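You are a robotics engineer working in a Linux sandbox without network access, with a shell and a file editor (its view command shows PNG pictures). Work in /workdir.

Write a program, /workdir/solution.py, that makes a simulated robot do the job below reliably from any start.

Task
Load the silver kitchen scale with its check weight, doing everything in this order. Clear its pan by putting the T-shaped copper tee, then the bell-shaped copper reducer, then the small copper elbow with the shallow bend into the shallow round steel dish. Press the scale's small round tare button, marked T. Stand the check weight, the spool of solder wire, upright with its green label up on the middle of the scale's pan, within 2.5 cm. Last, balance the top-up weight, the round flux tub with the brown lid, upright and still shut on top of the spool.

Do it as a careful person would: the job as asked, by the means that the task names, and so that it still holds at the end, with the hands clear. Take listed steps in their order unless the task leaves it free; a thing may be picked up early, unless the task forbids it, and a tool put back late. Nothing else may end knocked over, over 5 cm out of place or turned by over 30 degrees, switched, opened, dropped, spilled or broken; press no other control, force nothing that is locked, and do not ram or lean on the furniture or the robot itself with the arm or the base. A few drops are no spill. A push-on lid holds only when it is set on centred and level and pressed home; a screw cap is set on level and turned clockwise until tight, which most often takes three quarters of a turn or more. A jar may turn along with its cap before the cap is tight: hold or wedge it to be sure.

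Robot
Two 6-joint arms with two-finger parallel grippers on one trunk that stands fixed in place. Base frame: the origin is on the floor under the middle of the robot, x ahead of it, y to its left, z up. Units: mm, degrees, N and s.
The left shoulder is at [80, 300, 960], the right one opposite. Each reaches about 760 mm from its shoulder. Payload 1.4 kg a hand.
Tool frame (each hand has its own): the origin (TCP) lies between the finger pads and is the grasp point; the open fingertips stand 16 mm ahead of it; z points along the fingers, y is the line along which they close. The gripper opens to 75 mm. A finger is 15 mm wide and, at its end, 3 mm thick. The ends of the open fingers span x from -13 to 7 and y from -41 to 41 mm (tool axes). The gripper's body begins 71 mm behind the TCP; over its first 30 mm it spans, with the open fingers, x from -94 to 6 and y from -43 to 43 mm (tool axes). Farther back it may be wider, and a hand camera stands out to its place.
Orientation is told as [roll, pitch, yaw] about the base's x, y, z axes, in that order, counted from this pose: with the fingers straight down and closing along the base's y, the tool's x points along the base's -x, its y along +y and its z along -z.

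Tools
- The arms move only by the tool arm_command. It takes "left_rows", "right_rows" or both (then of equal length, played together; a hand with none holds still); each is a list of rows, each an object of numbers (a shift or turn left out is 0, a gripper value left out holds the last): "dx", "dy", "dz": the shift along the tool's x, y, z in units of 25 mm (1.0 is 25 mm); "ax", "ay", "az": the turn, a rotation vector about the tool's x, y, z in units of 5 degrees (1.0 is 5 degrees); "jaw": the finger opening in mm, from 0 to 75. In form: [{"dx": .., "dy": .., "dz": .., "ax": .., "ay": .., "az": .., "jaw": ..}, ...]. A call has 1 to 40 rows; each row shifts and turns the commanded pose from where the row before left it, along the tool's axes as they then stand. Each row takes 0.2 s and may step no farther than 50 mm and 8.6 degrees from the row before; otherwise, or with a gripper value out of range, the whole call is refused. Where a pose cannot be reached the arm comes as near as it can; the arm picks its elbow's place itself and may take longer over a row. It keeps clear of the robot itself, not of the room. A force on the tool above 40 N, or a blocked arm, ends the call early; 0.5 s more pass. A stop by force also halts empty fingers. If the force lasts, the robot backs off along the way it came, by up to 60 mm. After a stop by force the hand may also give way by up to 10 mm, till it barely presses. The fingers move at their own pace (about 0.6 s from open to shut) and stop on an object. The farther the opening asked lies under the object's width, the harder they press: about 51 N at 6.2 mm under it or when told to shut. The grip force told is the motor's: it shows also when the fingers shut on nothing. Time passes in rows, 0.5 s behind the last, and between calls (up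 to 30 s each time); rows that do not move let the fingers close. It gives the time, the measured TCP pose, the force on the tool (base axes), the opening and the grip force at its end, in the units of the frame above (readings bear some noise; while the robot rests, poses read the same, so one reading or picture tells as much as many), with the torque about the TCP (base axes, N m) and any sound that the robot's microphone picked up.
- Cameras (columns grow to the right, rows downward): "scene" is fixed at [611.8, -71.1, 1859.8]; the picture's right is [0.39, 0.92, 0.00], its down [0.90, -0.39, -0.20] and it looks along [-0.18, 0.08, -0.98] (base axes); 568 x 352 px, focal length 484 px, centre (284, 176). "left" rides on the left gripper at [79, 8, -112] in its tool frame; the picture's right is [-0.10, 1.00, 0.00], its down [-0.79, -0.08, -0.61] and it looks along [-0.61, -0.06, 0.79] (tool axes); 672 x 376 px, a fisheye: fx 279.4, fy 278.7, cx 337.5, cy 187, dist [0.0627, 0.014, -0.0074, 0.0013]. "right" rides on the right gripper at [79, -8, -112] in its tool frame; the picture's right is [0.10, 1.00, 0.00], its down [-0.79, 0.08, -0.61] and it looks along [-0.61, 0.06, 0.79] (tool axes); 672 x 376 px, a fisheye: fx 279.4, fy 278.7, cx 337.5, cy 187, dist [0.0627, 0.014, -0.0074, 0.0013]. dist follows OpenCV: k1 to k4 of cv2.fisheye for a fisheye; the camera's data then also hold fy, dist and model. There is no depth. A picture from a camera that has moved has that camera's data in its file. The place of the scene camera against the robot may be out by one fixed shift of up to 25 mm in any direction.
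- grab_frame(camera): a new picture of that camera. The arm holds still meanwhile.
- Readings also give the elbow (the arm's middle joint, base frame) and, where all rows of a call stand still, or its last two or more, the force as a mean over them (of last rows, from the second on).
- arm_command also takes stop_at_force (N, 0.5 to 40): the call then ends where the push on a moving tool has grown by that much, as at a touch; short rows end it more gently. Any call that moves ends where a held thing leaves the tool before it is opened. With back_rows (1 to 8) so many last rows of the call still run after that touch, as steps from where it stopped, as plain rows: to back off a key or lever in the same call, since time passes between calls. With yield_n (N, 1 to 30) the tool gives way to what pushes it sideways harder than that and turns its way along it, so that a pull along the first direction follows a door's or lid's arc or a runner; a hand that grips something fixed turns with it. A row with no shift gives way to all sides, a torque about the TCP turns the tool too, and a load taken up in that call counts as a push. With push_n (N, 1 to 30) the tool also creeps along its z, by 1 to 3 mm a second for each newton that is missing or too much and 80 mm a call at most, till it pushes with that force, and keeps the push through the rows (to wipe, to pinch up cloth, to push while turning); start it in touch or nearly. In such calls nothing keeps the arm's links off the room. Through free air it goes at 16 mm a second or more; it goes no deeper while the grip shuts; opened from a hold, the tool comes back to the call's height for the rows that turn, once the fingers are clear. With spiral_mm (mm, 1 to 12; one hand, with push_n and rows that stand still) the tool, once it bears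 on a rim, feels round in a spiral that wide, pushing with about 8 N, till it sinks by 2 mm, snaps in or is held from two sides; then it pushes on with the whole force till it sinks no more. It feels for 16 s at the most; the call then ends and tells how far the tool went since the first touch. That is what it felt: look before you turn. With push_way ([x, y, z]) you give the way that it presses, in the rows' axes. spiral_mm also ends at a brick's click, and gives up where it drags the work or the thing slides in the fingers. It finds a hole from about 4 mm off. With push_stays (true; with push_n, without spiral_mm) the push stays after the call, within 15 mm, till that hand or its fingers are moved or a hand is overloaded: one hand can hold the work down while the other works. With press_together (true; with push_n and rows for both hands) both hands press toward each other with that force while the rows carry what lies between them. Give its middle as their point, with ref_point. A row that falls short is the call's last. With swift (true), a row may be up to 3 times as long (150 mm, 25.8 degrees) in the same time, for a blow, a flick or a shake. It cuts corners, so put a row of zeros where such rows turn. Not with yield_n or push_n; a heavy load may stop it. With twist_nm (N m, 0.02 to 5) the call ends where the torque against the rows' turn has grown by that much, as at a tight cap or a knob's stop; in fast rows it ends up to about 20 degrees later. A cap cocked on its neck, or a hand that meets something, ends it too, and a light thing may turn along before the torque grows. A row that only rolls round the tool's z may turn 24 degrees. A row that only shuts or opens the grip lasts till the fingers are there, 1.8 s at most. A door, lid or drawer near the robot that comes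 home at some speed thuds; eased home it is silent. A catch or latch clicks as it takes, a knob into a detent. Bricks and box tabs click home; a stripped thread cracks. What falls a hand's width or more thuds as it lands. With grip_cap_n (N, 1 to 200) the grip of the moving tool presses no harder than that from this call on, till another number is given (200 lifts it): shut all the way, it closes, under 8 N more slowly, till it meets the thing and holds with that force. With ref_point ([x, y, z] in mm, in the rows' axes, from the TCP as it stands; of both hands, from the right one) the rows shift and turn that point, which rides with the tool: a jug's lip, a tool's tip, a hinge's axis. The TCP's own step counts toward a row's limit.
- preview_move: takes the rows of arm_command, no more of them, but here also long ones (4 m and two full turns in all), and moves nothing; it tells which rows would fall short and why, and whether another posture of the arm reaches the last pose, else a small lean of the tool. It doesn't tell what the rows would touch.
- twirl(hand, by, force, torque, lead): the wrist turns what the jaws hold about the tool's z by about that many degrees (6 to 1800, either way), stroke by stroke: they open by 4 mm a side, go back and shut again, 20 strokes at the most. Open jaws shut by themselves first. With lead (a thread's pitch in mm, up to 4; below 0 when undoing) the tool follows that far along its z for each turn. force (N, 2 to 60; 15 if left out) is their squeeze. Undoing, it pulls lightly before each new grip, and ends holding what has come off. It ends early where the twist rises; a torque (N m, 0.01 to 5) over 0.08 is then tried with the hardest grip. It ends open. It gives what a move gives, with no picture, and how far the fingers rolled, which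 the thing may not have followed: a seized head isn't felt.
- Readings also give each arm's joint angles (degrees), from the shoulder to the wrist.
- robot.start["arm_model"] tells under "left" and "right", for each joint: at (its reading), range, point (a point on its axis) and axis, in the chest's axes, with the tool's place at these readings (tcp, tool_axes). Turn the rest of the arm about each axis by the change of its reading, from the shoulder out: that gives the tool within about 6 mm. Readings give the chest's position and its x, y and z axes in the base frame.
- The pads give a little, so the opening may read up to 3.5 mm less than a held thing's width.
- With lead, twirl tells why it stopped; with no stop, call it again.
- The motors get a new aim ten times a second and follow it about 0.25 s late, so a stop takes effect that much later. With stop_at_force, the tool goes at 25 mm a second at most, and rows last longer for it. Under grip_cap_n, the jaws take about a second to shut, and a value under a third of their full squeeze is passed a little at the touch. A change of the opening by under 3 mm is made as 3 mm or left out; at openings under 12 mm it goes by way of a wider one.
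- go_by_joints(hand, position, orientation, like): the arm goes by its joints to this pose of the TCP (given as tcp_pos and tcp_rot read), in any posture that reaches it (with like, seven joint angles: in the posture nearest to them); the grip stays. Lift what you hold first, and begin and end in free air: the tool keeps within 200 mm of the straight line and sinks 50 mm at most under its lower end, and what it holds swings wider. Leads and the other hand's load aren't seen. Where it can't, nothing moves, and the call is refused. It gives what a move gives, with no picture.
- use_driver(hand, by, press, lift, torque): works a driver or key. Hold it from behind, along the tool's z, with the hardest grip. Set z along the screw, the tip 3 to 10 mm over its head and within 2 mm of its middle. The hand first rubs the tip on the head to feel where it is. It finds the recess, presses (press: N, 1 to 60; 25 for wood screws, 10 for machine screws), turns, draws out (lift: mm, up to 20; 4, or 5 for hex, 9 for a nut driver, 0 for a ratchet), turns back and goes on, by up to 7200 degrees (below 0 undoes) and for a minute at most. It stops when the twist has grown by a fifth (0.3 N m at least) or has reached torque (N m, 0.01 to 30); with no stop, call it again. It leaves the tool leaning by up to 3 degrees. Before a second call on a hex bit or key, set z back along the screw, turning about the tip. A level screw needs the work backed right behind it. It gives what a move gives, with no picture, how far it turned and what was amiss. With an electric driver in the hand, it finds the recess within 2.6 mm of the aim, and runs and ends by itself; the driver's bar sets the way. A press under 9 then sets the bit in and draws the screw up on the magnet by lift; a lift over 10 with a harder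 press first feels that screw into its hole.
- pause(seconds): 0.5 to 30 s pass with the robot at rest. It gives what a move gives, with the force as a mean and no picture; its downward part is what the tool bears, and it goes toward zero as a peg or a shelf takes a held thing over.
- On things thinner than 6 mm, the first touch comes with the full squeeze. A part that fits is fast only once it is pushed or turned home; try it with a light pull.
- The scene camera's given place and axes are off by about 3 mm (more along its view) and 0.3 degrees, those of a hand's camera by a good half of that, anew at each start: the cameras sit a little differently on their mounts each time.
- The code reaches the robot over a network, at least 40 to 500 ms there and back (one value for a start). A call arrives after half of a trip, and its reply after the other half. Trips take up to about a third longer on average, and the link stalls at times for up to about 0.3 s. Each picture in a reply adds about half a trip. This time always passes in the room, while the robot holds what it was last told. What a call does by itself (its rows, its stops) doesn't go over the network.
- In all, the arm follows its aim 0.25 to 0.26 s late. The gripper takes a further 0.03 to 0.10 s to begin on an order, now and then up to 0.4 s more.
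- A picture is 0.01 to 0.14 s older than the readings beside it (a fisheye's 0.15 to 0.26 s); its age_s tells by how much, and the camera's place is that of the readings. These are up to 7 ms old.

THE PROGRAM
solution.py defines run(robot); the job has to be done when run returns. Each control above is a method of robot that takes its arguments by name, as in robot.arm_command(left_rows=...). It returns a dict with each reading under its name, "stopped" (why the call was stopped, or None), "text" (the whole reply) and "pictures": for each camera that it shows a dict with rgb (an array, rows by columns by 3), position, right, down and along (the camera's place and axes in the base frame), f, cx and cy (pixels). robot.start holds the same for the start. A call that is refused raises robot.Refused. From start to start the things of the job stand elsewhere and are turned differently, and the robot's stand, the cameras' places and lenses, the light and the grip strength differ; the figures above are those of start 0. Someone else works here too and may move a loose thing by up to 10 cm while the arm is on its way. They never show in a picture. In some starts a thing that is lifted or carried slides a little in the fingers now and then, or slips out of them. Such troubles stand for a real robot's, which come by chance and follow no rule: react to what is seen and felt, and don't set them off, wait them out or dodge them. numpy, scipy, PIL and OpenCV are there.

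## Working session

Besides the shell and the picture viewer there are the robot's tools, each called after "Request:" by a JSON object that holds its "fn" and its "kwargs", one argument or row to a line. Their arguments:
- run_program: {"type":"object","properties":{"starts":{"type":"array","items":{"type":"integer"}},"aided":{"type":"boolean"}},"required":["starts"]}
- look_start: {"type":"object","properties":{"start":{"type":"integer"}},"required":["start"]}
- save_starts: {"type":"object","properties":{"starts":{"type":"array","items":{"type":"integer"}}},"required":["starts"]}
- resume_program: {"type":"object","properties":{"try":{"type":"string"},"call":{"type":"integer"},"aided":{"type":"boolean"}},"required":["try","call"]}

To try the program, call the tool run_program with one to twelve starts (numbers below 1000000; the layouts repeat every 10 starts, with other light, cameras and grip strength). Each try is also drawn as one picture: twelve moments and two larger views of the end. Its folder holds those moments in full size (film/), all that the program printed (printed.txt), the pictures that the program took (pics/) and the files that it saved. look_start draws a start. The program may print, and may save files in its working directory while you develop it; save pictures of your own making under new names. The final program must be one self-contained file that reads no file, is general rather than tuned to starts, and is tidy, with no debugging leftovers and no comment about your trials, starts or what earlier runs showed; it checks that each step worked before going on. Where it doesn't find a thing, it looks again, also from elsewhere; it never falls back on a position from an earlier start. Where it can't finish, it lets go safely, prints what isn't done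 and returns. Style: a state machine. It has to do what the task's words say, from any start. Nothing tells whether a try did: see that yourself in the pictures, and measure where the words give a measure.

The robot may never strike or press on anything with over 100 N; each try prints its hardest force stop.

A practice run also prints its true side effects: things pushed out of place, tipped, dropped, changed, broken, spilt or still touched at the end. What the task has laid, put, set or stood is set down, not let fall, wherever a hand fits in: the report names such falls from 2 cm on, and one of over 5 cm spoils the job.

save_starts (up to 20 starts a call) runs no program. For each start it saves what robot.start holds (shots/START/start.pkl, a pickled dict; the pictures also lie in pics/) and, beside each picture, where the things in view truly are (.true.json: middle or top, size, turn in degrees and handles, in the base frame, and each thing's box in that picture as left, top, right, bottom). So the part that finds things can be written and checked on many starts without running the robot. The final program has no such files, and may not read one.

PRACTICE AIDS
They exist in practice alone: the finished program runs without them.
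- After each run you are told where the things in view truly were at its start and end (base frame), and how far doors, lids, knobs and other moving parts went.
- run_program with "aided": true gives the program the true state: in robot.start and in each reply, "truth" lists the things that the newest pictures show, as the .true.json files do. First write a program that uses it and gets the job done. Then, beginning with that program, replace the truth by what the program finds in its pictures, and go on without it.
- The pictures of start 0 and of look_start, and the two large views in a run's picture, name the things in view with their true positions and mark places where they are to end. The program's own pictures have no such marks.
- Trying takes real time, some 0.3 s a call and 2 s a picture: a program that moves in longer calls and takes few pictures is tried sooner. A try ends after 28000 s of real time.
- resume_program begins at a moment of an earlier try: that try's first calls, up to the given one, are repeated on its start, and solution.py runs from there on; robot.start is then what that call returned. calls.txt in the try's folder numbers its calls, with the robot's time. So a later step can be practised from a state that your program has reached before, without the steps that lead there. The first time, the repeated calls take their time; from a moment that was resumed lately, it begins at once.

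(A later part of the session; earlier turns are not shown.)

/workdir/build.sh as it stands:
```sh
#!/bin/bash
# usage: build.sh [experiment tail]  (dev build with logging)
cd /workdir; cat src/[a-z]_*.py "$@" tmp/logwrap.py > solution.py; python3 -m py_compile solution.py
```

```bash
cd /workdir; cat src/h_job.py
```

```text
SURVEY_ORDER = ["scale", "dish", "spool", "tub", "reducer", "tee", "elbow"]
STEPS = {"tee": "put the tee into the dish", "reducer": "put the reducer into the dish",
         "elbow": "put the elbow into the dish", "tare": "press the tare button",
         "spool": "stand the spool on the middle of the pan", "tub": "balance the tub on the spool"}
DESTINATION = {"tee": "dish", "reducer": "dish", "elbow": "dish", "spool": "scale", "tub": "spool"}

# How a thing is handled: the grip's cap and the weight (N), how high it is lifted and how high it hovers over its place.
Handling = namedtuple("Handling", "squeeze weight lift hover")
HANDLING = {"tee": Handling(30, 0.6, 24, 34), "reducer": Handling(30, 0.8, 28, 34), "elbow": Handling(30, 0.2, 24, 34),
            "spool": Handling(200, 4.6, 38, 20), "tub": Handling(200, 1.7, 24, 14)}
PRESS_FORCE = 5.0
NUDGE = 5.0
MOST_TRIES = 8
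AT_REST, IN_QUESTION, IN_HAND, IN_HAND_UNTURNED = (1, 0, 0, 1), (3, 0, 0, 5), (4, 5, 8, 8), (3, 4, 0, 0)


class Job:
    """The state machine: each state is a method that gives the next one."""

    def __init__(self, robot):
        self.robot, self.bench = robot, Bench()
        self.arms = [Arm(robot, side) for side in ("left", "right")]
        self.arm = self.step = self.grasp = self.held = self.origin = self.place = self.target = None
        self.missing, self.tared, self.tries = list(SURVEY_ORDER), False, Counter()

    def run(self):
        state = self.clear_view
        while state:
            try:
                state = state()
            except (Trouble, self.robot.Refused) as trouble:
                print(f"Trouble in {state.__name__} ({self.step}): {trouble}")
                self.tries["trouble"] += 1
                state = self.recover if self.tries["trouble"] < 4 * MOST_TRIES else self.report()

    # Seeing

    def scene(self):
        return Camera(self.robot.grab_frame(camera="scene")["pictures"]["scene"])

    def load(self):
        return self.held.at(self.arm.pose @ self.held)

    def look(self, *in_question):
        """Refine the hand's pose, the things and the load by the hand's camera.

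        Gives the picture and, by name, how well each thing that should be in sight fits it.
        """
        things, carried = self.bench.but(), [self.load()] if self.held else []
        slack = [IN_QUESTION if thing.name in in_question else AT_REST for thing in things]
        camera, fitted = self.arm.look(things + carried, slack + [IN_HAND] * len(carried))
        match, share = Outline(camera, fitted).agreement(camera, len(fitted))
        self.bench.things.update({thing.name: thing for thing, m in zip(fitted[:len(things)], match) if m > 0.2})
        if self.held:
            self.follow_load(camera)
        return camera, {thing.name: m for thing, m, s in zip(fitted, match, share) if s > 0.15}

    def follow_load(self, camera):
        """Find the load, which may have slid down in the fingers. The spool's coil hides how it is tilted."""
        last, taken = self.load(), self.held.at(self.arm.pose @ self.grasp.held)
        room = taken.foot() - self.bench.level_under(taken.middle(), taken.name)
        slides = np.arange(0, min(room + 2, np.ptp(taken.corners()[:, 2]) - 8), 5)
        best, slack = 0.2, IN_HAND_UNTURNED if taken.name == "spool" else IN_HAND
        for thing in [last] + [taken.at(taken.shifted(-UP * slide)) for slide in slides]:
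            match, share = settle(camera, thing, slack, self.bench.but())
            score = match - 0.003 * np.linalg.norm(thing.middle() - taken.middle())
            if score > best and share > 0.1:
                best, self.held = score, thing.at(self.arm.pose.inverse() @ thing)

    def confirm(self, name):
        """Look at a thing; if it fits badly, see whether two cameras agree better on another place for it."""
        for _ in range(2):
            camera, matches = self.look(name)
            if matches.get(name, 1) > CONVINCING[name] + 0.1:
                return
            views, known = (self.scene(), camera), self.bench[name]
            others = self.bench.but(name) + ([self.load()] if self.held else [])
            places = [known.at(known)] + [self.bench.seek(view, name, *self.bench.zone(name), others)[1] for view in views]
            scores = [sum(likeness(view, thing, others) for view in views) for thing in places]
            found = places[np.argmax(scores + vec(0.05, 0, 0))]
            if max(scores) < CONVINCING[name] + 0.05:
                break
            if apart(found.middle(), known.middle()) < 8:
                return
            print(f"The {name} has been moved.")
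            self.bench.put(found)
        raise Trouble(f"lost sight of the {name}")

    def done(self, step):
        if step == "tare":
            return self.tared
        if step not in self.bench.things or DESTINATION[step] not in self.bench.things or step in self.missing:
            return False
        middle = self.bench[step].middle()
        return self.bench.in_dish(middle) if step in FITTINGS else apart(middle, spots_for(self.bench, step)[0][0]) < 18

    # Moving

    def travel(self, goal, margin=18, speed=130):
        obstacles = Obstacles(self.bench.but(), self.bench["scale"].p[2])
        opening = self.arm.width if self.held else max(self.arm.width, self.arm.jaw)
        self.arm.go(*route(self.arm, goal, hand_balls(opening, self.held), obstacles, margin), speed=speed)

    def park(self, arm):
        """Take a hand up and aside, out of the scene camera's view of the work."""
        azimuth = np.sign(arm.linkage.base[1]) * (30 + 8 * min(self.tries["search"], 3))
        goal = Pose(arm.linkage.base + 250 * yawed(azimuth)[:, 0] + 90 * UP, tool_axes(azimuth, 15))
        if np.linalg.norm(goal.p - arm.pose.p) < 25:
            return
        arm.jaw = FULL_OPENING / 2
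        if arm is self.arm:
            self.travel(goal, margin=30, speed=170)
        else:
            arm.go(arm.pose.shifted(UP * shortfall(arm.pose.p[2], goal.p[2] - 70)), goal, speed=170)

    def lookout(self, point):
        """Bring the hand to a safe height, from where its camera sees round a point, and look."""
        azimuth = self.arm.bearing(point)
        out = np.clip(apart(point, self.arm.linkage.base) - 190, 240, 380)
        place = np.r_[self.arm.linkage.base[:2], self.bench["scale"].p[2] + 145] + out * yawed(azimuth)[:, 0]
        self.arm.go(Pose(place, tool_axes(azimuth, 20)), speed=170)
        return self.look()[0]

    def find_hand(self):
        """Before an arm comes near anything, learn from a lookout where its hand truly is."""
        if not self.arm.error.sights:
            self.lookout(self.bench["scale"].p)
        if not self.arm.error.sights:
            raise Trouble("the hand's camera does not find the things")

    @staticmethod
    def backed_off(pose, way):
        return pose.shifted(way * (0.25 * UP - pose.R[:, 2]))

    @staticmethod
    def level_back(pose, way):
        return pose.shifted(-way * yawed(heading(pose.R[:, 2]))[:, 0])

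    def slide_off_lid(self):
        """The open fingers may cling to the tub's lid: draw them back and down, which presses it onto its support."""
        for back, down in ((17, 13), (13, 20), (16, 26), (18, 32), (18, 32)):
            if np.linalg.norm(self.arm.pose.p - self.bench["tub"].point(GRIPS["tub"][0].spot)) > 37:
                return
            self.arm.go(self.level_back(self.arm.pose, back).shifted(-UP * down), speed=20, touching=True)
            self.confirm("tub")
        raise Trouble("the tub clings to the fingers")

    def withdraw(self, way):
        if self.step == "tub" and self.arm.width > LID_RADIUS * 1.9:
            self.slide_off_lid()
        self.arm.go(self.backed_off(self.arm.pose, way), speed=45)

    def check_load(self):
        if self.arm.width < self.grasp.width - 12:
            raise Trouble(f"the {self.step} is not in the fingers")

    # States

    def clear_view(self):
        for arm in self.arms:
            self.park(arm)
        self.arm = None
        return self.survey

    def survey(self):
        stacked = self.step == "tub" and self.done("tub")
        names = [name for name in SURVEY_ORDER if not (stacked and name == "spool")]
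        self.missing = self.bench.survey(self.scene(), names, self.tries["search"])
        return self.choose_step

    def choose_step(self):
        self.step = next((step for step in STEPS if not self.done(step)), None)
        if self.step is None:
            return self.report
        if {"scale", self.step, DESTINATION.get(self.step)} & set(self.missing):
            return self.search
        self.tries[self.step] += 1
        if self.tries[self.step] > MOST_TRIES:
            return self.report
        return self.aim if self.step == "tare" else self.approach

    def search(self):
        """Look for what the scene camera didn't show from the hands' cameras, then from it once more."""
        print("Not seen:", ", ".join(self.missing))
        self.tries["search"] += 1
        if self.tries["search"] > MOST_TRIES:
            return self.report
        for self.arm in self.arms if "scale" not in self.missing else []:
            self.find_hand()
            camera = self.lookout(self.bench.zone(self.missing[0])[0])
            self.missing = self.bench.survey(camera, self.missing, self.tries["search"])
            self.park(self.arm)
            if not self.missing:
                return self.choose_step
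        return self.clear_view

    def approach(self):
        """Close in on the thing in stages, with a look and a new plan at each."""
        self.arm, self.grasp = plan_transfer(self.arms, self.bench, self.bench[self.step])
        self.find_hand()
        for way, margin in ((65, 25), (24, 8)):
            for _ in range(3):
                self.arm.jaw, before = self.grasp.opening, self.grasp.pose
                self.travel(self.backed_off(before, way), margin, speed=2 * way)
                self.confirm(self.step)
                self.grasp = plan_transfer([self.arm], self.bench, self.bench[self.step], before)[1]
                if stride(before.twist_to(self.grasp.pose)) < way / 2:
                    break
        return self.take

    def take(self):
        """Bring the fingers round the thing, check that they are there, and shut them.

        The tub's lid is wider than the jaws: they come at it level, nudge it till it lies against both, and pinch it there.
        """
        arm, name = self.arm, self.step
        relative = self.bench[name].inverse() @ self.grasp.pose
        leeway = vec(3.5, 4, 3) if name in ("tee", "elbow") else vec(5, 5, 4)
        for _ in range(5):
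            goal = self.bench[name] @ relative
            arm.go(*[self.level_back(goal, way) for way in ((12, -NUDGE) if name == "tub" else (0,))], speed=25)
            if self.look(name)[1].get(name, 1) < CONVINCING[name] - 0.1:
                raise Trouble(f"the {name} is not between the fingers")
            goal = self.bench[name] @ relative
            if np.all(np.abs((goal.p - arm.pose.p) @ yawed(heading(goal.R[:, 2]))) < leeway):
                break
            self.withdraw(16)
        else:
            raise Trouble("the hand does not come to its place")
        arm.grip(0, HANDLING[name].squeeze)
        if abs(arm.width - self.grasp.width) > (2 if name == "tub" else 7):
            raise Trouble(f"the fingers shut to {arm.width:.0f} mm instead of {self.grasp.width}")
        self.origin, self.held = self.bench.things.pop(name), self.grasp.held
        return self.lift

    def lift(self):
        """Raise the load straight up, and see that the soft arm has really got there.

        The move ends a little downward, as an arm that sags behind an upward move counts as blocked.
        """
        goal = self.arm.pose.shifted(UP * HANDLING[self.step].lift)
        self.arm.bear(HANDLING[self.step].weight, self.held.middle())
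        for _ in range(3):
            self.arm.go(goal.shifted(UP * 10), goal, speed=35)
            self.check_load()
            if goal.p[2] - self.arm.pose.p[2] < 6:
                self.look()
                return self.carry
        raise Trouble(f"the {self.step} does not come up")

    def plan_place(self):
        self.place = placing(self.arm, self.bench, self.held, self.origin, self.arm.width, self.place and self.place.pose)
        if not self.place:
            raise Trouble(f"no way to set the {self.step} down with this grip")
        return self.place.pose.shifted(UP * HANDLING[self.step].hover)

    def carry(self):
        """Bring the load to just above its place, as a look from there confirms it."""
        self.place = None
        above = self.plan_place()
        for leeway in (9, 9, 12, 15, 18):
            self.travel(above, margin=18 if self.step == "spool" else 14, speed=80)
            self.check_load()
            self.confirm(DESTINATION[self.step])
            if self.step == "tub" and not self.done("spool"):
                raise Trouble("the spool has left the middle of the pan")
            above = self.plan_place()
            if apart(above.p, self.arm.pose.p) < leeway and stride(above.twist_to(self.arm.pose)) < 3 * leeway:
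                return self.set_down
        raise Trouble(f"the {self.step} does not come over its place")

    def set_down(self):
        self.arm.go(self.place.pose.shifted(UP * 10), self.place.pose.shifted(-UP * 2), speed=25, touching=True)
        self.check_load()
        self.confirm(DESTINATION[self.step])
        load, spots = self.load(), spots_for(self.bench, self.step)[0]
        if apart(spots, load.middle()).min() > min(8 + 2 * self.tries[self.step, "missed"], 15):
            self.arm.go(self.arm.pose.shifted(UP * 16), speed=35)
            self.tries[self.step, "missed"] += 1
            if self.tries[self.step, "missed"] > MOST_TRIES:
                raise Trouble(f"the {self.step} keeps missing its place")
            return self.carry
        gap = load.foot() - spots[0, 2] - self.place.fall
        self.arm.bear(0)
        self.arm.go(self.arm.pose.shifted(-UP * np.clip(gap + 2, 2, 12)), speed=8, touching=True)
        return self.let_go

    def let_go(self):
        load = self.load()
        load.p[2] += self.bench.level_under(load.middle(), self.step) - load.foot()
        self.bench.things[self.step], self.held = load, None
        self.arm.grip(release_opening(self.arm.width))
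        self.withdraw(40)
        self.look(self.step)
        return self.clear_view

    def aim(self):
        self.arm, self.target = plan_press(self.arms, self.bench)
        self.find_hand()
        self.arm.jaw = 0
        for height in (50, 14):
            self.travel(self.target.shifted(UP * height), margin=height / 2, speed=2.5 * height)
            self.confirm("scale")
            self.target = plan_press([self.arm], self.bench)[1]
        return self.press

    def press(self):
        """Rest the fingertips on the button and push, harder on a later try, till it clicks."""
        self.arm.go(self.target, speed=15, touching=True)
        self.tared = self.arm.heard("click")
        self.look("scale")
        tips = self.arm.pose.point(FINGERTIP)
        if apart(tips, self.bench["scale"].point(BUTTON)) < 5:
            self.arm.push(-UP * (PRESS_FORCE + 2 * min(self.tries["tare"], 5)))
            self.tared |= self.arm.heard("click")
        self.withdraw(40)
        return self.clear_view

    def recover(self):
        """Set down what the hand still holds, open it, and draw back."""
        arm, load = self.arm, self.held
        if load and arm.width > self.grasp.width - 12 and self.tries["putting back"] < 2:
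            self.tries["putting back"] += 1
            home = self.origin @ load.inverse()
            self.travel(home.shifted(UP * 14), margin=12, speed=80)
            arm.go(home, speed=25, touching=True)
            arm.bear(0)
            arm.go(arm.pose.shifted(-UP * 4), speed=8, touching=True)
            self.tries["putting back"] = 0
            return self.let_go
        if load:
            self.bench.things[self.step], self.held = load.at(arm.pose @ load), None
            arm.bear(0)
        if arm and self.grasp and self.step != "tare" and arm.width > 5:
            arm.grip(max(self.grasp.opening, arm.jaw))
        if arm:
            self.withdraw(40)
        return self.clear_view

    def report(self):
        undone = [words for step, words in STEPS.items() if not self.done(step)]
        print("Not done: " + "; ".join(undone) if undone else "The job is done.")


def run(robot):
    Job(robot).run()
```

```bash
cd /workdir; ./build.sh; cat src/g_plan.py src/e_scene.py
```

```text
class Obstacles:
    """The things as solids: floors, which a hand or its load may come down to, and walls, which it must clear."""

    FAR = 40.0

    def __init__(self, things, level, stand=None):
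        self.level, self.floors, self.walls = level, [], []
        for thing in things:
            reach = np.linalg.norm(thing.corners() - thing.middle(), axis=1).max() + self.FAR + 20
            solid = lambda shapes: (thing, thing.middle(), reach, shapes)
            if thing.name == "dish":
                self.floors.append(solid([upright(0, DISH_BASE, DISH_FLOOR)]))
                self.walls.append(solid([DishWall()]))
            else:
                (self.floors if thing.name in ("scale", stand) else self.walls).append(solid(thing.shapes))

    def gaps(self, poses, balls):
        """For each pose of a body made of balls, its least distance to a floor and to a wall."""
        points, gaps = poses.world(balls[:, :3]), []
        for solids, gap in ((self.floors, points[..., 2] - self.level), (self.walls, np.full(points.shape[:-1], 99.0))):
            for thing, middle, reach, shapes in solids:
                near = (np.abs(points - middle) < reach).all(axis=-1) & (points[..., 2] < self.level + 150)
                own = thing.own(points[near])
                gap[near] = np.minimum(gap[near], np.min([shape.distance(own) for shape in shapes], axis=0))
            gaps.append(np.minimum((gap - balls[:, 3]).min(axis=-1), self.FAR))
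        return gaps


def shortfall(value, wanted):
    return np.maximum(wanted - value, 0)


def reach_cost(arm, poses, lift):
    """What it costs that the arm is near its limits at these poses or just above them; endless beyond them."""
    near = poses[len(poses.p) // 2]
    spare = np.minimum(arm.spare(poses, near), arm.spare(poses.shifted(UP * lift), near))
    return np.where(spare < 4, np.inf, 0.004 * shortfall(spare, 35) ** 2)


def gap_cost(floor, wall):
    return np.where((floor < -0.5) | (wall < 0.5), np.inf, 0.15 * shortfall(wall, 7) ** 2)


def cheapest(cost, count):
    order = np.argsort(cost)[:count]
    return order[np.isfinite(cost[order])]


# A way to take a thing: the spot between the fingers and the heading of their closing line in the thing's frame
# (None for a round thing), its width there, the point of the finger that comes to the spot, how far short of the
# spot that stays, the fingertips' height over the support, and a cost.
Grip = namedtuple("Grip", "spot across width pad short height cost")
TIP_PAD, FLAT_PAD, EDGE_PAD = vec(0, 0, 10), vec(-4, 0, 2), vec(-13, 0, 7)
GRIPS = {
    "tee": [Grip(vec(*spot, 0), across, width, TIP_PAD, 0, 2.5, cost) for spot, across, width, cost in (
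        ((-2, 7), 90, 38, 0), ((19, 0), 90, 24, 1), ((-22, 0), 90, 17, 2), ((0, 0), 0, 58, 2), ((-2, 20), 0, 18, 3))],
    "elbow": [Grip(vec(*spot, 0), across, width, TIP_PAD, 0, 1.5, cost) for spot, across, width, cost in (
        ((-0.6, 1.5), 112.5, 21, 0), ((-11, 0), 90, 17, 0.7), ((7.6, 7.6), 135, 17, 0.7), ((-2.5, 6), 22.5, 40, 2))],
    "reducer": [Grip(vec(0, 0, 18), None, 43, FLAT_PAD, 0, 6, 0)],
    "spool": [Grip(vec(0, 0, 21), None, 58, FLAT_PAD, 0, 9, 0)],
    "tub": [Grip(vec(0, 0, 30), None, 74, EDGE_PAD, 3, 10, 0)],
}
Grasp = namedtuple("Grasp", "cost pose opening width held")


def grasps(arm, bench, thing, near):
    """Ways for an arm to take a thing, the best first."""
    found = []
    obstacles = Obstacles(bench.but("tub") if thing.name == "tub" else bench.but(), bench["scale"].p[2])
    for grip in GRIPS[thing.name]:
        spot = thing.point(grip.spot)
        bearing, lying = arm.bearing(spot), abs(thing.R[2, 2]) < 0.5
        free = grip.across is None and not lying
        facing = heading(thing.R[:, 2]) if lying else heading(thing.R @ yawed(grip.across or 0)[:, 0]) + 90
        facing = bearing if free else bearing + wrap(facing - bearing, 180)
        skew, lean, tilt = grid(np.arange(-48, 49, 8) if free else np.arange(-20, 21, 5),
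                                np.arange(34 if thing.name == "tub" else 10, 61, 3),
                                [0] if free else [0, -8, 8, -16, 16])
        axes = tool_axes(facing + skew, lean, tilt)
        for play in (10, 6):
            opening = min(grip.width + 2 * play, FULL_OPENING)
            poses = Pose(spot - axes @ grip.pad - grip.short * yawed(facing + skew)[..., 0], axes)
            tips = poses.world(fingers(opening, [FINGER[0, 0]]).reshape(-1, 3))[..., 2].min(axis=1)
            poses.p[:, 2] += thing.foot() + grip.height - tips
            cost = (grip.cost + (0.02 if free else 0.06) * np.abs(skew) + 0.1 * np.abs(tilt)
                    + 0.03 * np.abs(lean - (42 if thing.name == "tub" else 30)) + 0.015 * shortfall(43, lean) ** 2
                    + 0.02 * shortfall(560, apart(spot, arm.linkage.base)) + reach_cost(arm, poses, 45))
            if near:
                cost += 0.05 * stride(near.twist_to(poses))
            best = cheapest(cost, 250)
            floor, wall = obstacles.gaps(poses[best], hand_balls(opening))
            cost = cost[best] + gap_cost(floor, wall)
            for k, total in zip(best[cheapest(cost, 40)], cost[cheapest(cost, 40)]):
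                aligned = yawed(0 if free else skew[k])
                held = poses[k].inverse() @ Pose(spot + aligned @ (thing.p - spot), aligned @ thing.R)
                found.append(Grasp(total, poses[k], opening, grip.width, thing.at(held)))
    return sorted(found, key=lambda grasp: grasp.cost)


def spots_for(bench, name):
    """Where the middle of a thing may come to, at the height of the support, and the name of that support."""
    if name == "spool":
        return bench["scale"].world(PAN_MIDDLE[None]), "scale"
    if name == "tub":
        return bench["spool"].world(UP[None] * SPOOL_HEIGHT), "spool"
    offsets = np.column_stack(grid(np.arange(-48, 49, 6), np.arange(-48, 49, 6), [DISH_BASE]))
    return bench["dish"].p + offsets[np.hypot(*offsets[:, :2].T) < 48], "dish"


# The places in the dish (away from the arm, to its left) that leave room for what follows, and what a mm off costs.
PACKING = {"tee": (vec(0, 40, 0), 0.15), "reducer": (vec(28, -26, 0), 0.08), "elbow": (vec(-28, -15, 0), 0.01)}


def release_opening(width):
    return min(width + 8, FULL_OPENING)


Place = namedtuple("Place", "cost pose fall")


def placing(arm, bench, held, rest, width, near=None, limit=np.inf):
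    """The best way, if one costs less than limit, to set a held thing down in about the attitude of rest.

    A fitting may be tipped a little, and is let go just above the dish's floor where the hand doesn't fit in.
    """
    spots, support = spots_for(bench, held.name)
    tips, rises = (vec(0, -10, 10, 20), [0, 12, 27]) if support == "dish" else (vec(0), [0])
    level, balls = rest.R @ held.R.T, hand_balls(release_opening(width), held)
    tipped = about(LEFT, -np.radians(tips)) @ yawed(90 - heading(level[:, 1])) @ level
    foot, lowest = ((tipped[:, 2] @ (points - held.middle()).T).min(axis=1) for points in (held.skin(), balls[:, :3]))
    index, skew, tip, rise = grid(np.arange(len(spots)), np.arange(-40, 41, 8), np.arange(len(tips)), rises)
    axes, fall = yawed(arm.bearing(spots[index]) + skew) @ tipped[tip], shortfall(lowest, foot)[tip] + rise
    poses = Pose(spots[index] - axes @ held.middle() + np.outer(fall - foot[tip], UP), axes)
    cost = (0.02 * np.abs(skew) + (0.25 if held.name == "reducer" else 0.08) * np.abs(tips[tip]) + 0.3 * fall + 0.4 * rise
            + 0.02 * shortfall(48, np.degrees(np.arccos(-axes[:, 2, 2]))) ** 2
            + reach_cost(arm, poses, 30 if support == "dish" else 15))
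    if support == "dish":
        dish = bench["dish"].p
        cost += PACKING[held.name][1] * apart(spots[index], dish + yawed(arm.bearing(dish)) @ PACKING[held.name][0])
    if near:
        cost += 0.08 * stride(near.twist_to(poses))
    obstacles, best = Obstacles(bench.but(held.name), bench["scale"].p[2], support), None
    for batch in np.array_split(np.argsort(cost), len(cost) // 200 + 1):
        if cost[batch[0]] >= limit:
            break
        total = cost[batch] + gap_cost(*obstacles.gaps(poses[batch], balls))
        if total.min() < limit:
            limit, k = total.min(), batch[np.argmin(total)]
            best = Place(limit, poses[k], fall[k])
    return best


def plan_transfer(arms, bench, thing, near=None):
    """The arm and the grasp with which a thing is best taken and set down at its goal."""
    limit, plan = np.inf, None
    for arm in arms:
        tried = []
        for grasp in grasps(arm, bench, thing, near):
            if len(tried) == 16 or grasp.cost >= limit:
                break
            if all(stride(grasp.pose.twist_to(other)) > 19 for other in tried):
                tried.append(grasp.pose)
                place = placing(arm, bench, grasp.held, thing, grasp.width, limit=limit - grasp.cost)
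                if place:
                    limit, plan = grasp.cost + place.cost - 0.3, (arm, grasp)
    if not plan:
        raise Trouble(f"no way to bring the {thing.name} to its place")
    return plan


def plan_press(arms, bench):
    """The arm and the pose at which its shut fingertips touch the middle of the tare button."""
    button, plans = bench["scale"].point(BUTTON), []
    for arm in arms:
        skew, lean = grid(np.arange(-30, 31, 10), np.arange(12, 50, 3))
        axes = tool_axes(arm.bearing(button) + skew, lean)
        poses = Pose(button - axes @ FINGERTIP, axes)
        wall = Obstacles(bench.but(), bench["scale"].p[2]).gaps(poses, hand_balls(0))[1]
        cost = 0.02 * np.abs(skew) + 0.05 * lean + reach_cost(arm, poses, 50) + gap_cost(0, wall)
        plans.append((cost.min(), arm, poses[np.argmin(cost)]))
    cost, arm, pose = min(plans, key=lambda plan: plan[0])
    if not np.isfinite(cost):
        raise Trouble("no way to the tare button")
    return arm, pose


def route(arm, goal, balls, obstacles, margin):
    """Poses on the lowest way to the goal that keeps a margin: the straight line, lifted and drawn in as needed."""
    start = arm.pose
    twist = start.twist_to(goal)
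    count = int(stride(twist) // 16) + 2
    line = start.moved(np.linspace(0, 1, count)[:, None] * twist)
    lift, pull = grid(np.arange(0, 131, 8), np.arange(0, 106, 15))
    step = np.hypot(lift - lift[:, None], pull - pull[:, None])
    step = np.where(step > 23, np.inf, 0.002 * step ** 2)
    layers = []
    for k in range(count):
        offsets = np.outer(lift, UP) - np.outer(pull, yawed(arm.bearing(line.p[k]))[:, 0])
        poses = Pose(line.p[k] + offsets, np.tile(line.R[k], (len(lift), 1, 1)))
        gap = np.minimum(*obstacles.gaps(poses, balls))
        layers.append((poses, 0.012 * lift + 0.008 * pull + 0.1 * shortfall(gap, margin) ** 2
                       + 5 * shortfall(gap, 0) ** 2 + shortfall(arm.spare(poses, line[k]), 6) ** 2, gap))
    layers = layers[:1] * 5 + layers + layers[-1:] * 5
    total, sources = np.where(lift + pull == 0, 0, np.inf), []
    for _, cost, _ in layers[1:]:
        sources.append(np.argmin(total + step, axis=1))
        total = np.min(total + step, axis=1) + cost
    nodes = [0]
    for source in sources[::-1]:
        nodes.insert(0, source[nodes[0]])
    gaps = [gap[node] for (_, _, gap), node in zip(layers, nodes)]
    if min(gaps) < min(gaps[0], gaps[-1], 0) - 2:
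        raise Trouble("the way is blocked")
    return [poses[node] for (poses, _, _), node in zip(layers, nodes)]


GRID = 2.0


class TopView:
    """The edges in a picture as seen from straight above, within a zone of the bench."""

    def __init__(self, camera, middle, half):
        self.camera, self.fields = camera, {}
        steps = [np.arange(-h, h + 1, GRID) for h in half]
        self.spots = np.dstack(np.meshgrid(*steps, indexing="ij")) + middle[:2]

    def field(self, kind, level):
        """Strength and direction of edges; those of no fixed sign have their angle doubled."""
        key = kind, round(level / 4)
        if key not in self.fields:
            uv = self.camera.project(np.dstack([self.spots, np.full(self.spots.shape[:2], level)]))
            gx, gy = np.gradient(self.camera.colours(uv) @ EDGE_CUES[kind] * -2.0)
            slope = gx + 1j * gy
            field = slope * (slope if kind == ANY else np.abs(slope)) / (1 + np.abs(slope) ** 2)
            field[self.camera.colours(uv, self.camera.blind) > 0] = 0
            field[np.any((uv < 0) | (uv > vec(*self.camera.blind.shape[::-1]) - 1), axis=2)] = 0
            self.fields[key] = cv2.GaussianBlur(np.dstack([field.real, field.imag]).astype(np.float32), (0, 0), 0.8)
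        return self.fields[key]

    def match(self, thing):
        """How well the thing's outline fits with the thing shifted to each spot."""
        outline = Outline(self.camera, [thing])
        score = np.zeros(self.spots.shape[:2], np.float32)
        for kind in set(outline.kind):
            own = outline.kind == kind
            level = outline.points[own, 2].mean()
            spots = self.camera.on_level(outline.uv[own], level)
            ahead = self.camera.on_level(outline.uv[own] + outline.normal[own], level) - spots
            way = np.exp(1j * np.arctan2(ahead[:, 1], ahead[:, 0]) * (2 if kind == ANY else 1))
            cells = np.round((spots - thing.p)[:, :2] / GRID).astype(int)
            radius = np.abs(cells).max()
            kernel = np.zeros((2 * radius + 1,) * 2, complex)
            np.add.at(kernel, tuple((cells + radius).T), way)
            for channel, weights in zip(cv2.split(self.field(kind, level)), (kernel.real, kernel.imag)):
                score += cv2.filter2D(channel, -1, weights.astype(np.float32), borderType=cv2.BORDER_CONSTANT)
        return score / max(len(outline.kind), 1)

    def candidates(self, models, count, odds=1.0):
        """The best few placings of the given, differently turned, models of a thing."""
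        scores = np.array([self.match(model) * odds for model in models])
        found = []
        for _ in range(count):
            k, row, column = np.unravel_index(np.argmax(scores), scores.shape)
            found.append(Thing(models[k].name, np.r_[self.spots[row, column], models[k].p[2]], models[k].R))
            alike = [np.linalg.norm(turn_vector(model.R @ models[k].R.T)) < 0.7 for model in models]
            scores[alike, max(row - 5, 0):row + 6, max(column - 5, 0):column + 6] = -1
        return found


LIKELY_LEVELS, WORK_ZONE = (855, 890, 925), (vec(560, 0, 0), (290, 420))
CONVINCING = {"scale": 0.25, "dish": 0.2, "spool": 0.25, "tub": 0.2, "tee": 0.15, "reducer": 0.2, "elbow": 0.15}


def right_hue(camera, thing):
    """Whether what should be brown or copper is so in the picture, rather than red or yellow."""
    kind, shapes = thing.parts[-1]
    area = np.zeros_like(camera.blind)
    for shape in shapes:
        paint(camera, area, thing.world(shape.corners), 1)
    red, green, blue = camera.rgb[area > camera.blind].astype(float).T
    return kind != WARM or (len(red) > 0 and 0.26 < np.median((green - blue) / np.maximum(red - blue, 1)) < 0.7)


def settle(camera, thing, slack, others):
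    """Fit a thing to a picture from near by; gives how well it then fits and the share of it in sight."""
    fit(camera, [thing], slack, widths=(3, 2, 1.4, 1, 1, 0.8))
    match, share = Outline(camera, [thing] + others).agreement(camera, 1 + len(others))
    return match[0], share[0]


def likeness(camera, thing, others, rise=0):
    """Fit a resting thing to a picture, and tell how sure it is that the picture shows it there."""
    match, share = settle(camera, thing, (10, rise, 0, 6) if thing.name == "scale" else (5, 0, 0, 10), others)
    return match * np.sqrt(share) * right_hue(camera, thing)


def wire_yaw(camera, spool):
    """The yaw of the spool at which its loose end of wire lies on a thin line in the picture."""
    yaws = np.arange(0, 360, 1.5)
    poses = Pose(np.tile(spool.p, (len(yaws), 1)), yawed(yaws))
    line = np.linspace(WIRE_END.a, WIRE_END.b, 24)[4:-1]
    left, on, right = (camera.colours(camera.project(poses.world(line + side * LEFT)))[..., 2] for side in (-4.5, 0, 4.5))
    ridge = np.maximum(np.minimum(on - left, on - right), np.minimum(left - on, right - on))
    return yaws[np.argmax(np.clip(ridge, -0.03, 0.08).mean(axis=1))]


class Bench:
    """Where the things of the job are believed to be."""

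    def __init__(self):
        self.things = {}

    def __getitem__(self, name):
        return self.things[name]

    def but(self, *names):
        return [thing for name, thing in self.things.items() if name not in names]

    def put(self, thing):
        """Note a thing's pose; what lies in the dish goes along with it."""
        if thing.name == "dish" and "dish" in self.things:
            for other in self.but("dish"):
                if other.name in FITTINGS and self.in_dish(other.middle()):
                    other.p = other.p + thing.p - self["dish"].p
        self.things[thing.name] = thing

    def in_dish(self, point):
        return "dish" in self.things and apart(point, self["dish"].p) < DISH_FLOOR

    def on_pan(self, point):
        return np.all(np.abs(self["scale"].own(point)[:2]) < SHAPES["scale"][0][1][0].half)

    def level_under(self, point, name):
        """The height of what a thing would rest on there."""
        if name == "tub" and "spool" in self.things and apart(point, self["spool"].p) < SPOOL_RADIUS:
            return self["spool"].p[2] + SPOOL_HEIGHT
        if name in FITTINGS and self.in_dish(point):
            return self["dish"].p[2] + DISH_BASE
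        return self["scale"].p[2] + SCALE_TOP * (name != "dish" and self.on_pan(point))

    def seek_scale(self, camera):
        """The best fit of the scale in a picture, and how well it fits."""
        known = self.things.get("scale")
        middle, half = (known.p, (130, 130)) if known else WORK_ZONE
        view, results = TopView(camera, middle, half), []
        yaws = heading(known.R[:, 0]) + np.arange(-60, 61, 6) if known else np.arange(0, 360, 6)
        for level in [known.p[2]] if known else LIKELY_LEVELS:
            models = [Thing("scale", np.r_[middle[:2], level], yawed(yaw)) for yaw in yaws]
            results += [(likeness(camera, scale, [], 0 if known else 25), scale) for scale in view.candidates(models, 2)]
        return max(results, key=lambda result: result[0])

    def odds(self, name, spots):
        """How likely a thing is at these spots: more where it was, and not in the dish's wall, which mirrors copper."""
        odds = np.ones(spots.shape[:-1])
        if name in self.things:
            odds += 0.3 * np.exp(-(apart(spots[..., :2], self[name].p[:2]) / 15) ** 2)
        if name != "dish" and "dish" in self.things:
            out = apart(spots[..., :2], self["dish"].p[:2])
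            odds *= (out < DISH_FLOOR - 6) & (name in FITTINGS) | (out > DISH_RIM + 6)
        return odds

    def seek(self, camera, name, middle, half, others):
        """The best fit of a thing within a zone of a picture, beside the others, and how well it fits."""
        if name == "scale":
            return self.seek_scale(camera)
        blind, results = camera.blind.copy(), []
        for shape, other in [(shape, other) for other in others if other.name not in ("scale", "dish")
                             for shape in other.shapes]:
            paint(camera, camera.blind, other.world(shape.corners), 1)
        view, level = TopView(camera, middle, half), self.level_under(middle, name)
        for axes, height, step in RESTS[name]:
            models = [Thing(name, np.r_[middle[:2], level + height], yawed(yaw) @ axes) for yaw in range(0, 360, step)]
            for thing in view.candidates(models, 3, self.odds(name, view.spots)):
                centre = thing.middle()
                rise = self.level_under(centre, name) - level
                thing.p = thing.p + camera.on_level(camera.project(centre), centre[2] + rise) - centre
                results.append((likeness(camera, thing, others), thing))
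        camera.blind = blind
        score, thing = max(results, key=lambda result: result[0] * self.odds(name, result[1].p))
        if name == "spool":
            thing.R = yawed(wire_yaw(camera, thing))
        return score, thing

    def zone(self, name, widen=0):
        """Where to search: round the last known place, else the pan for a fitting, else the whole bench."""
        if name in self.things:
            return self[name].middle(), (150 + widen,) * 2
        return (self["scale"].p, (130 + widen,) * 2) if name in FITTINGS else WORK_ZONE

    def survey(self, camera, names, failures):
        """Find these things afresh in a picture; gives the names of those that it doesn't show.

        With each failure to find one, the search goes wider and asks less.
        """
        missing = []
        for name in names:
            found = [thing for thing in self.things.values() if thing.name not in names[names.index(name):] + missing]
            score, thing = self.seek(camera, name, *self.zone(name, 30 * failures), found)
            if score > CONVINCING[name] + max(0.08 - 0.03 * failures, 0):
                self.put(thing)
            elif name == "scale":
                return list(names)
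            else:
                missing.append(name)
        return missing
```

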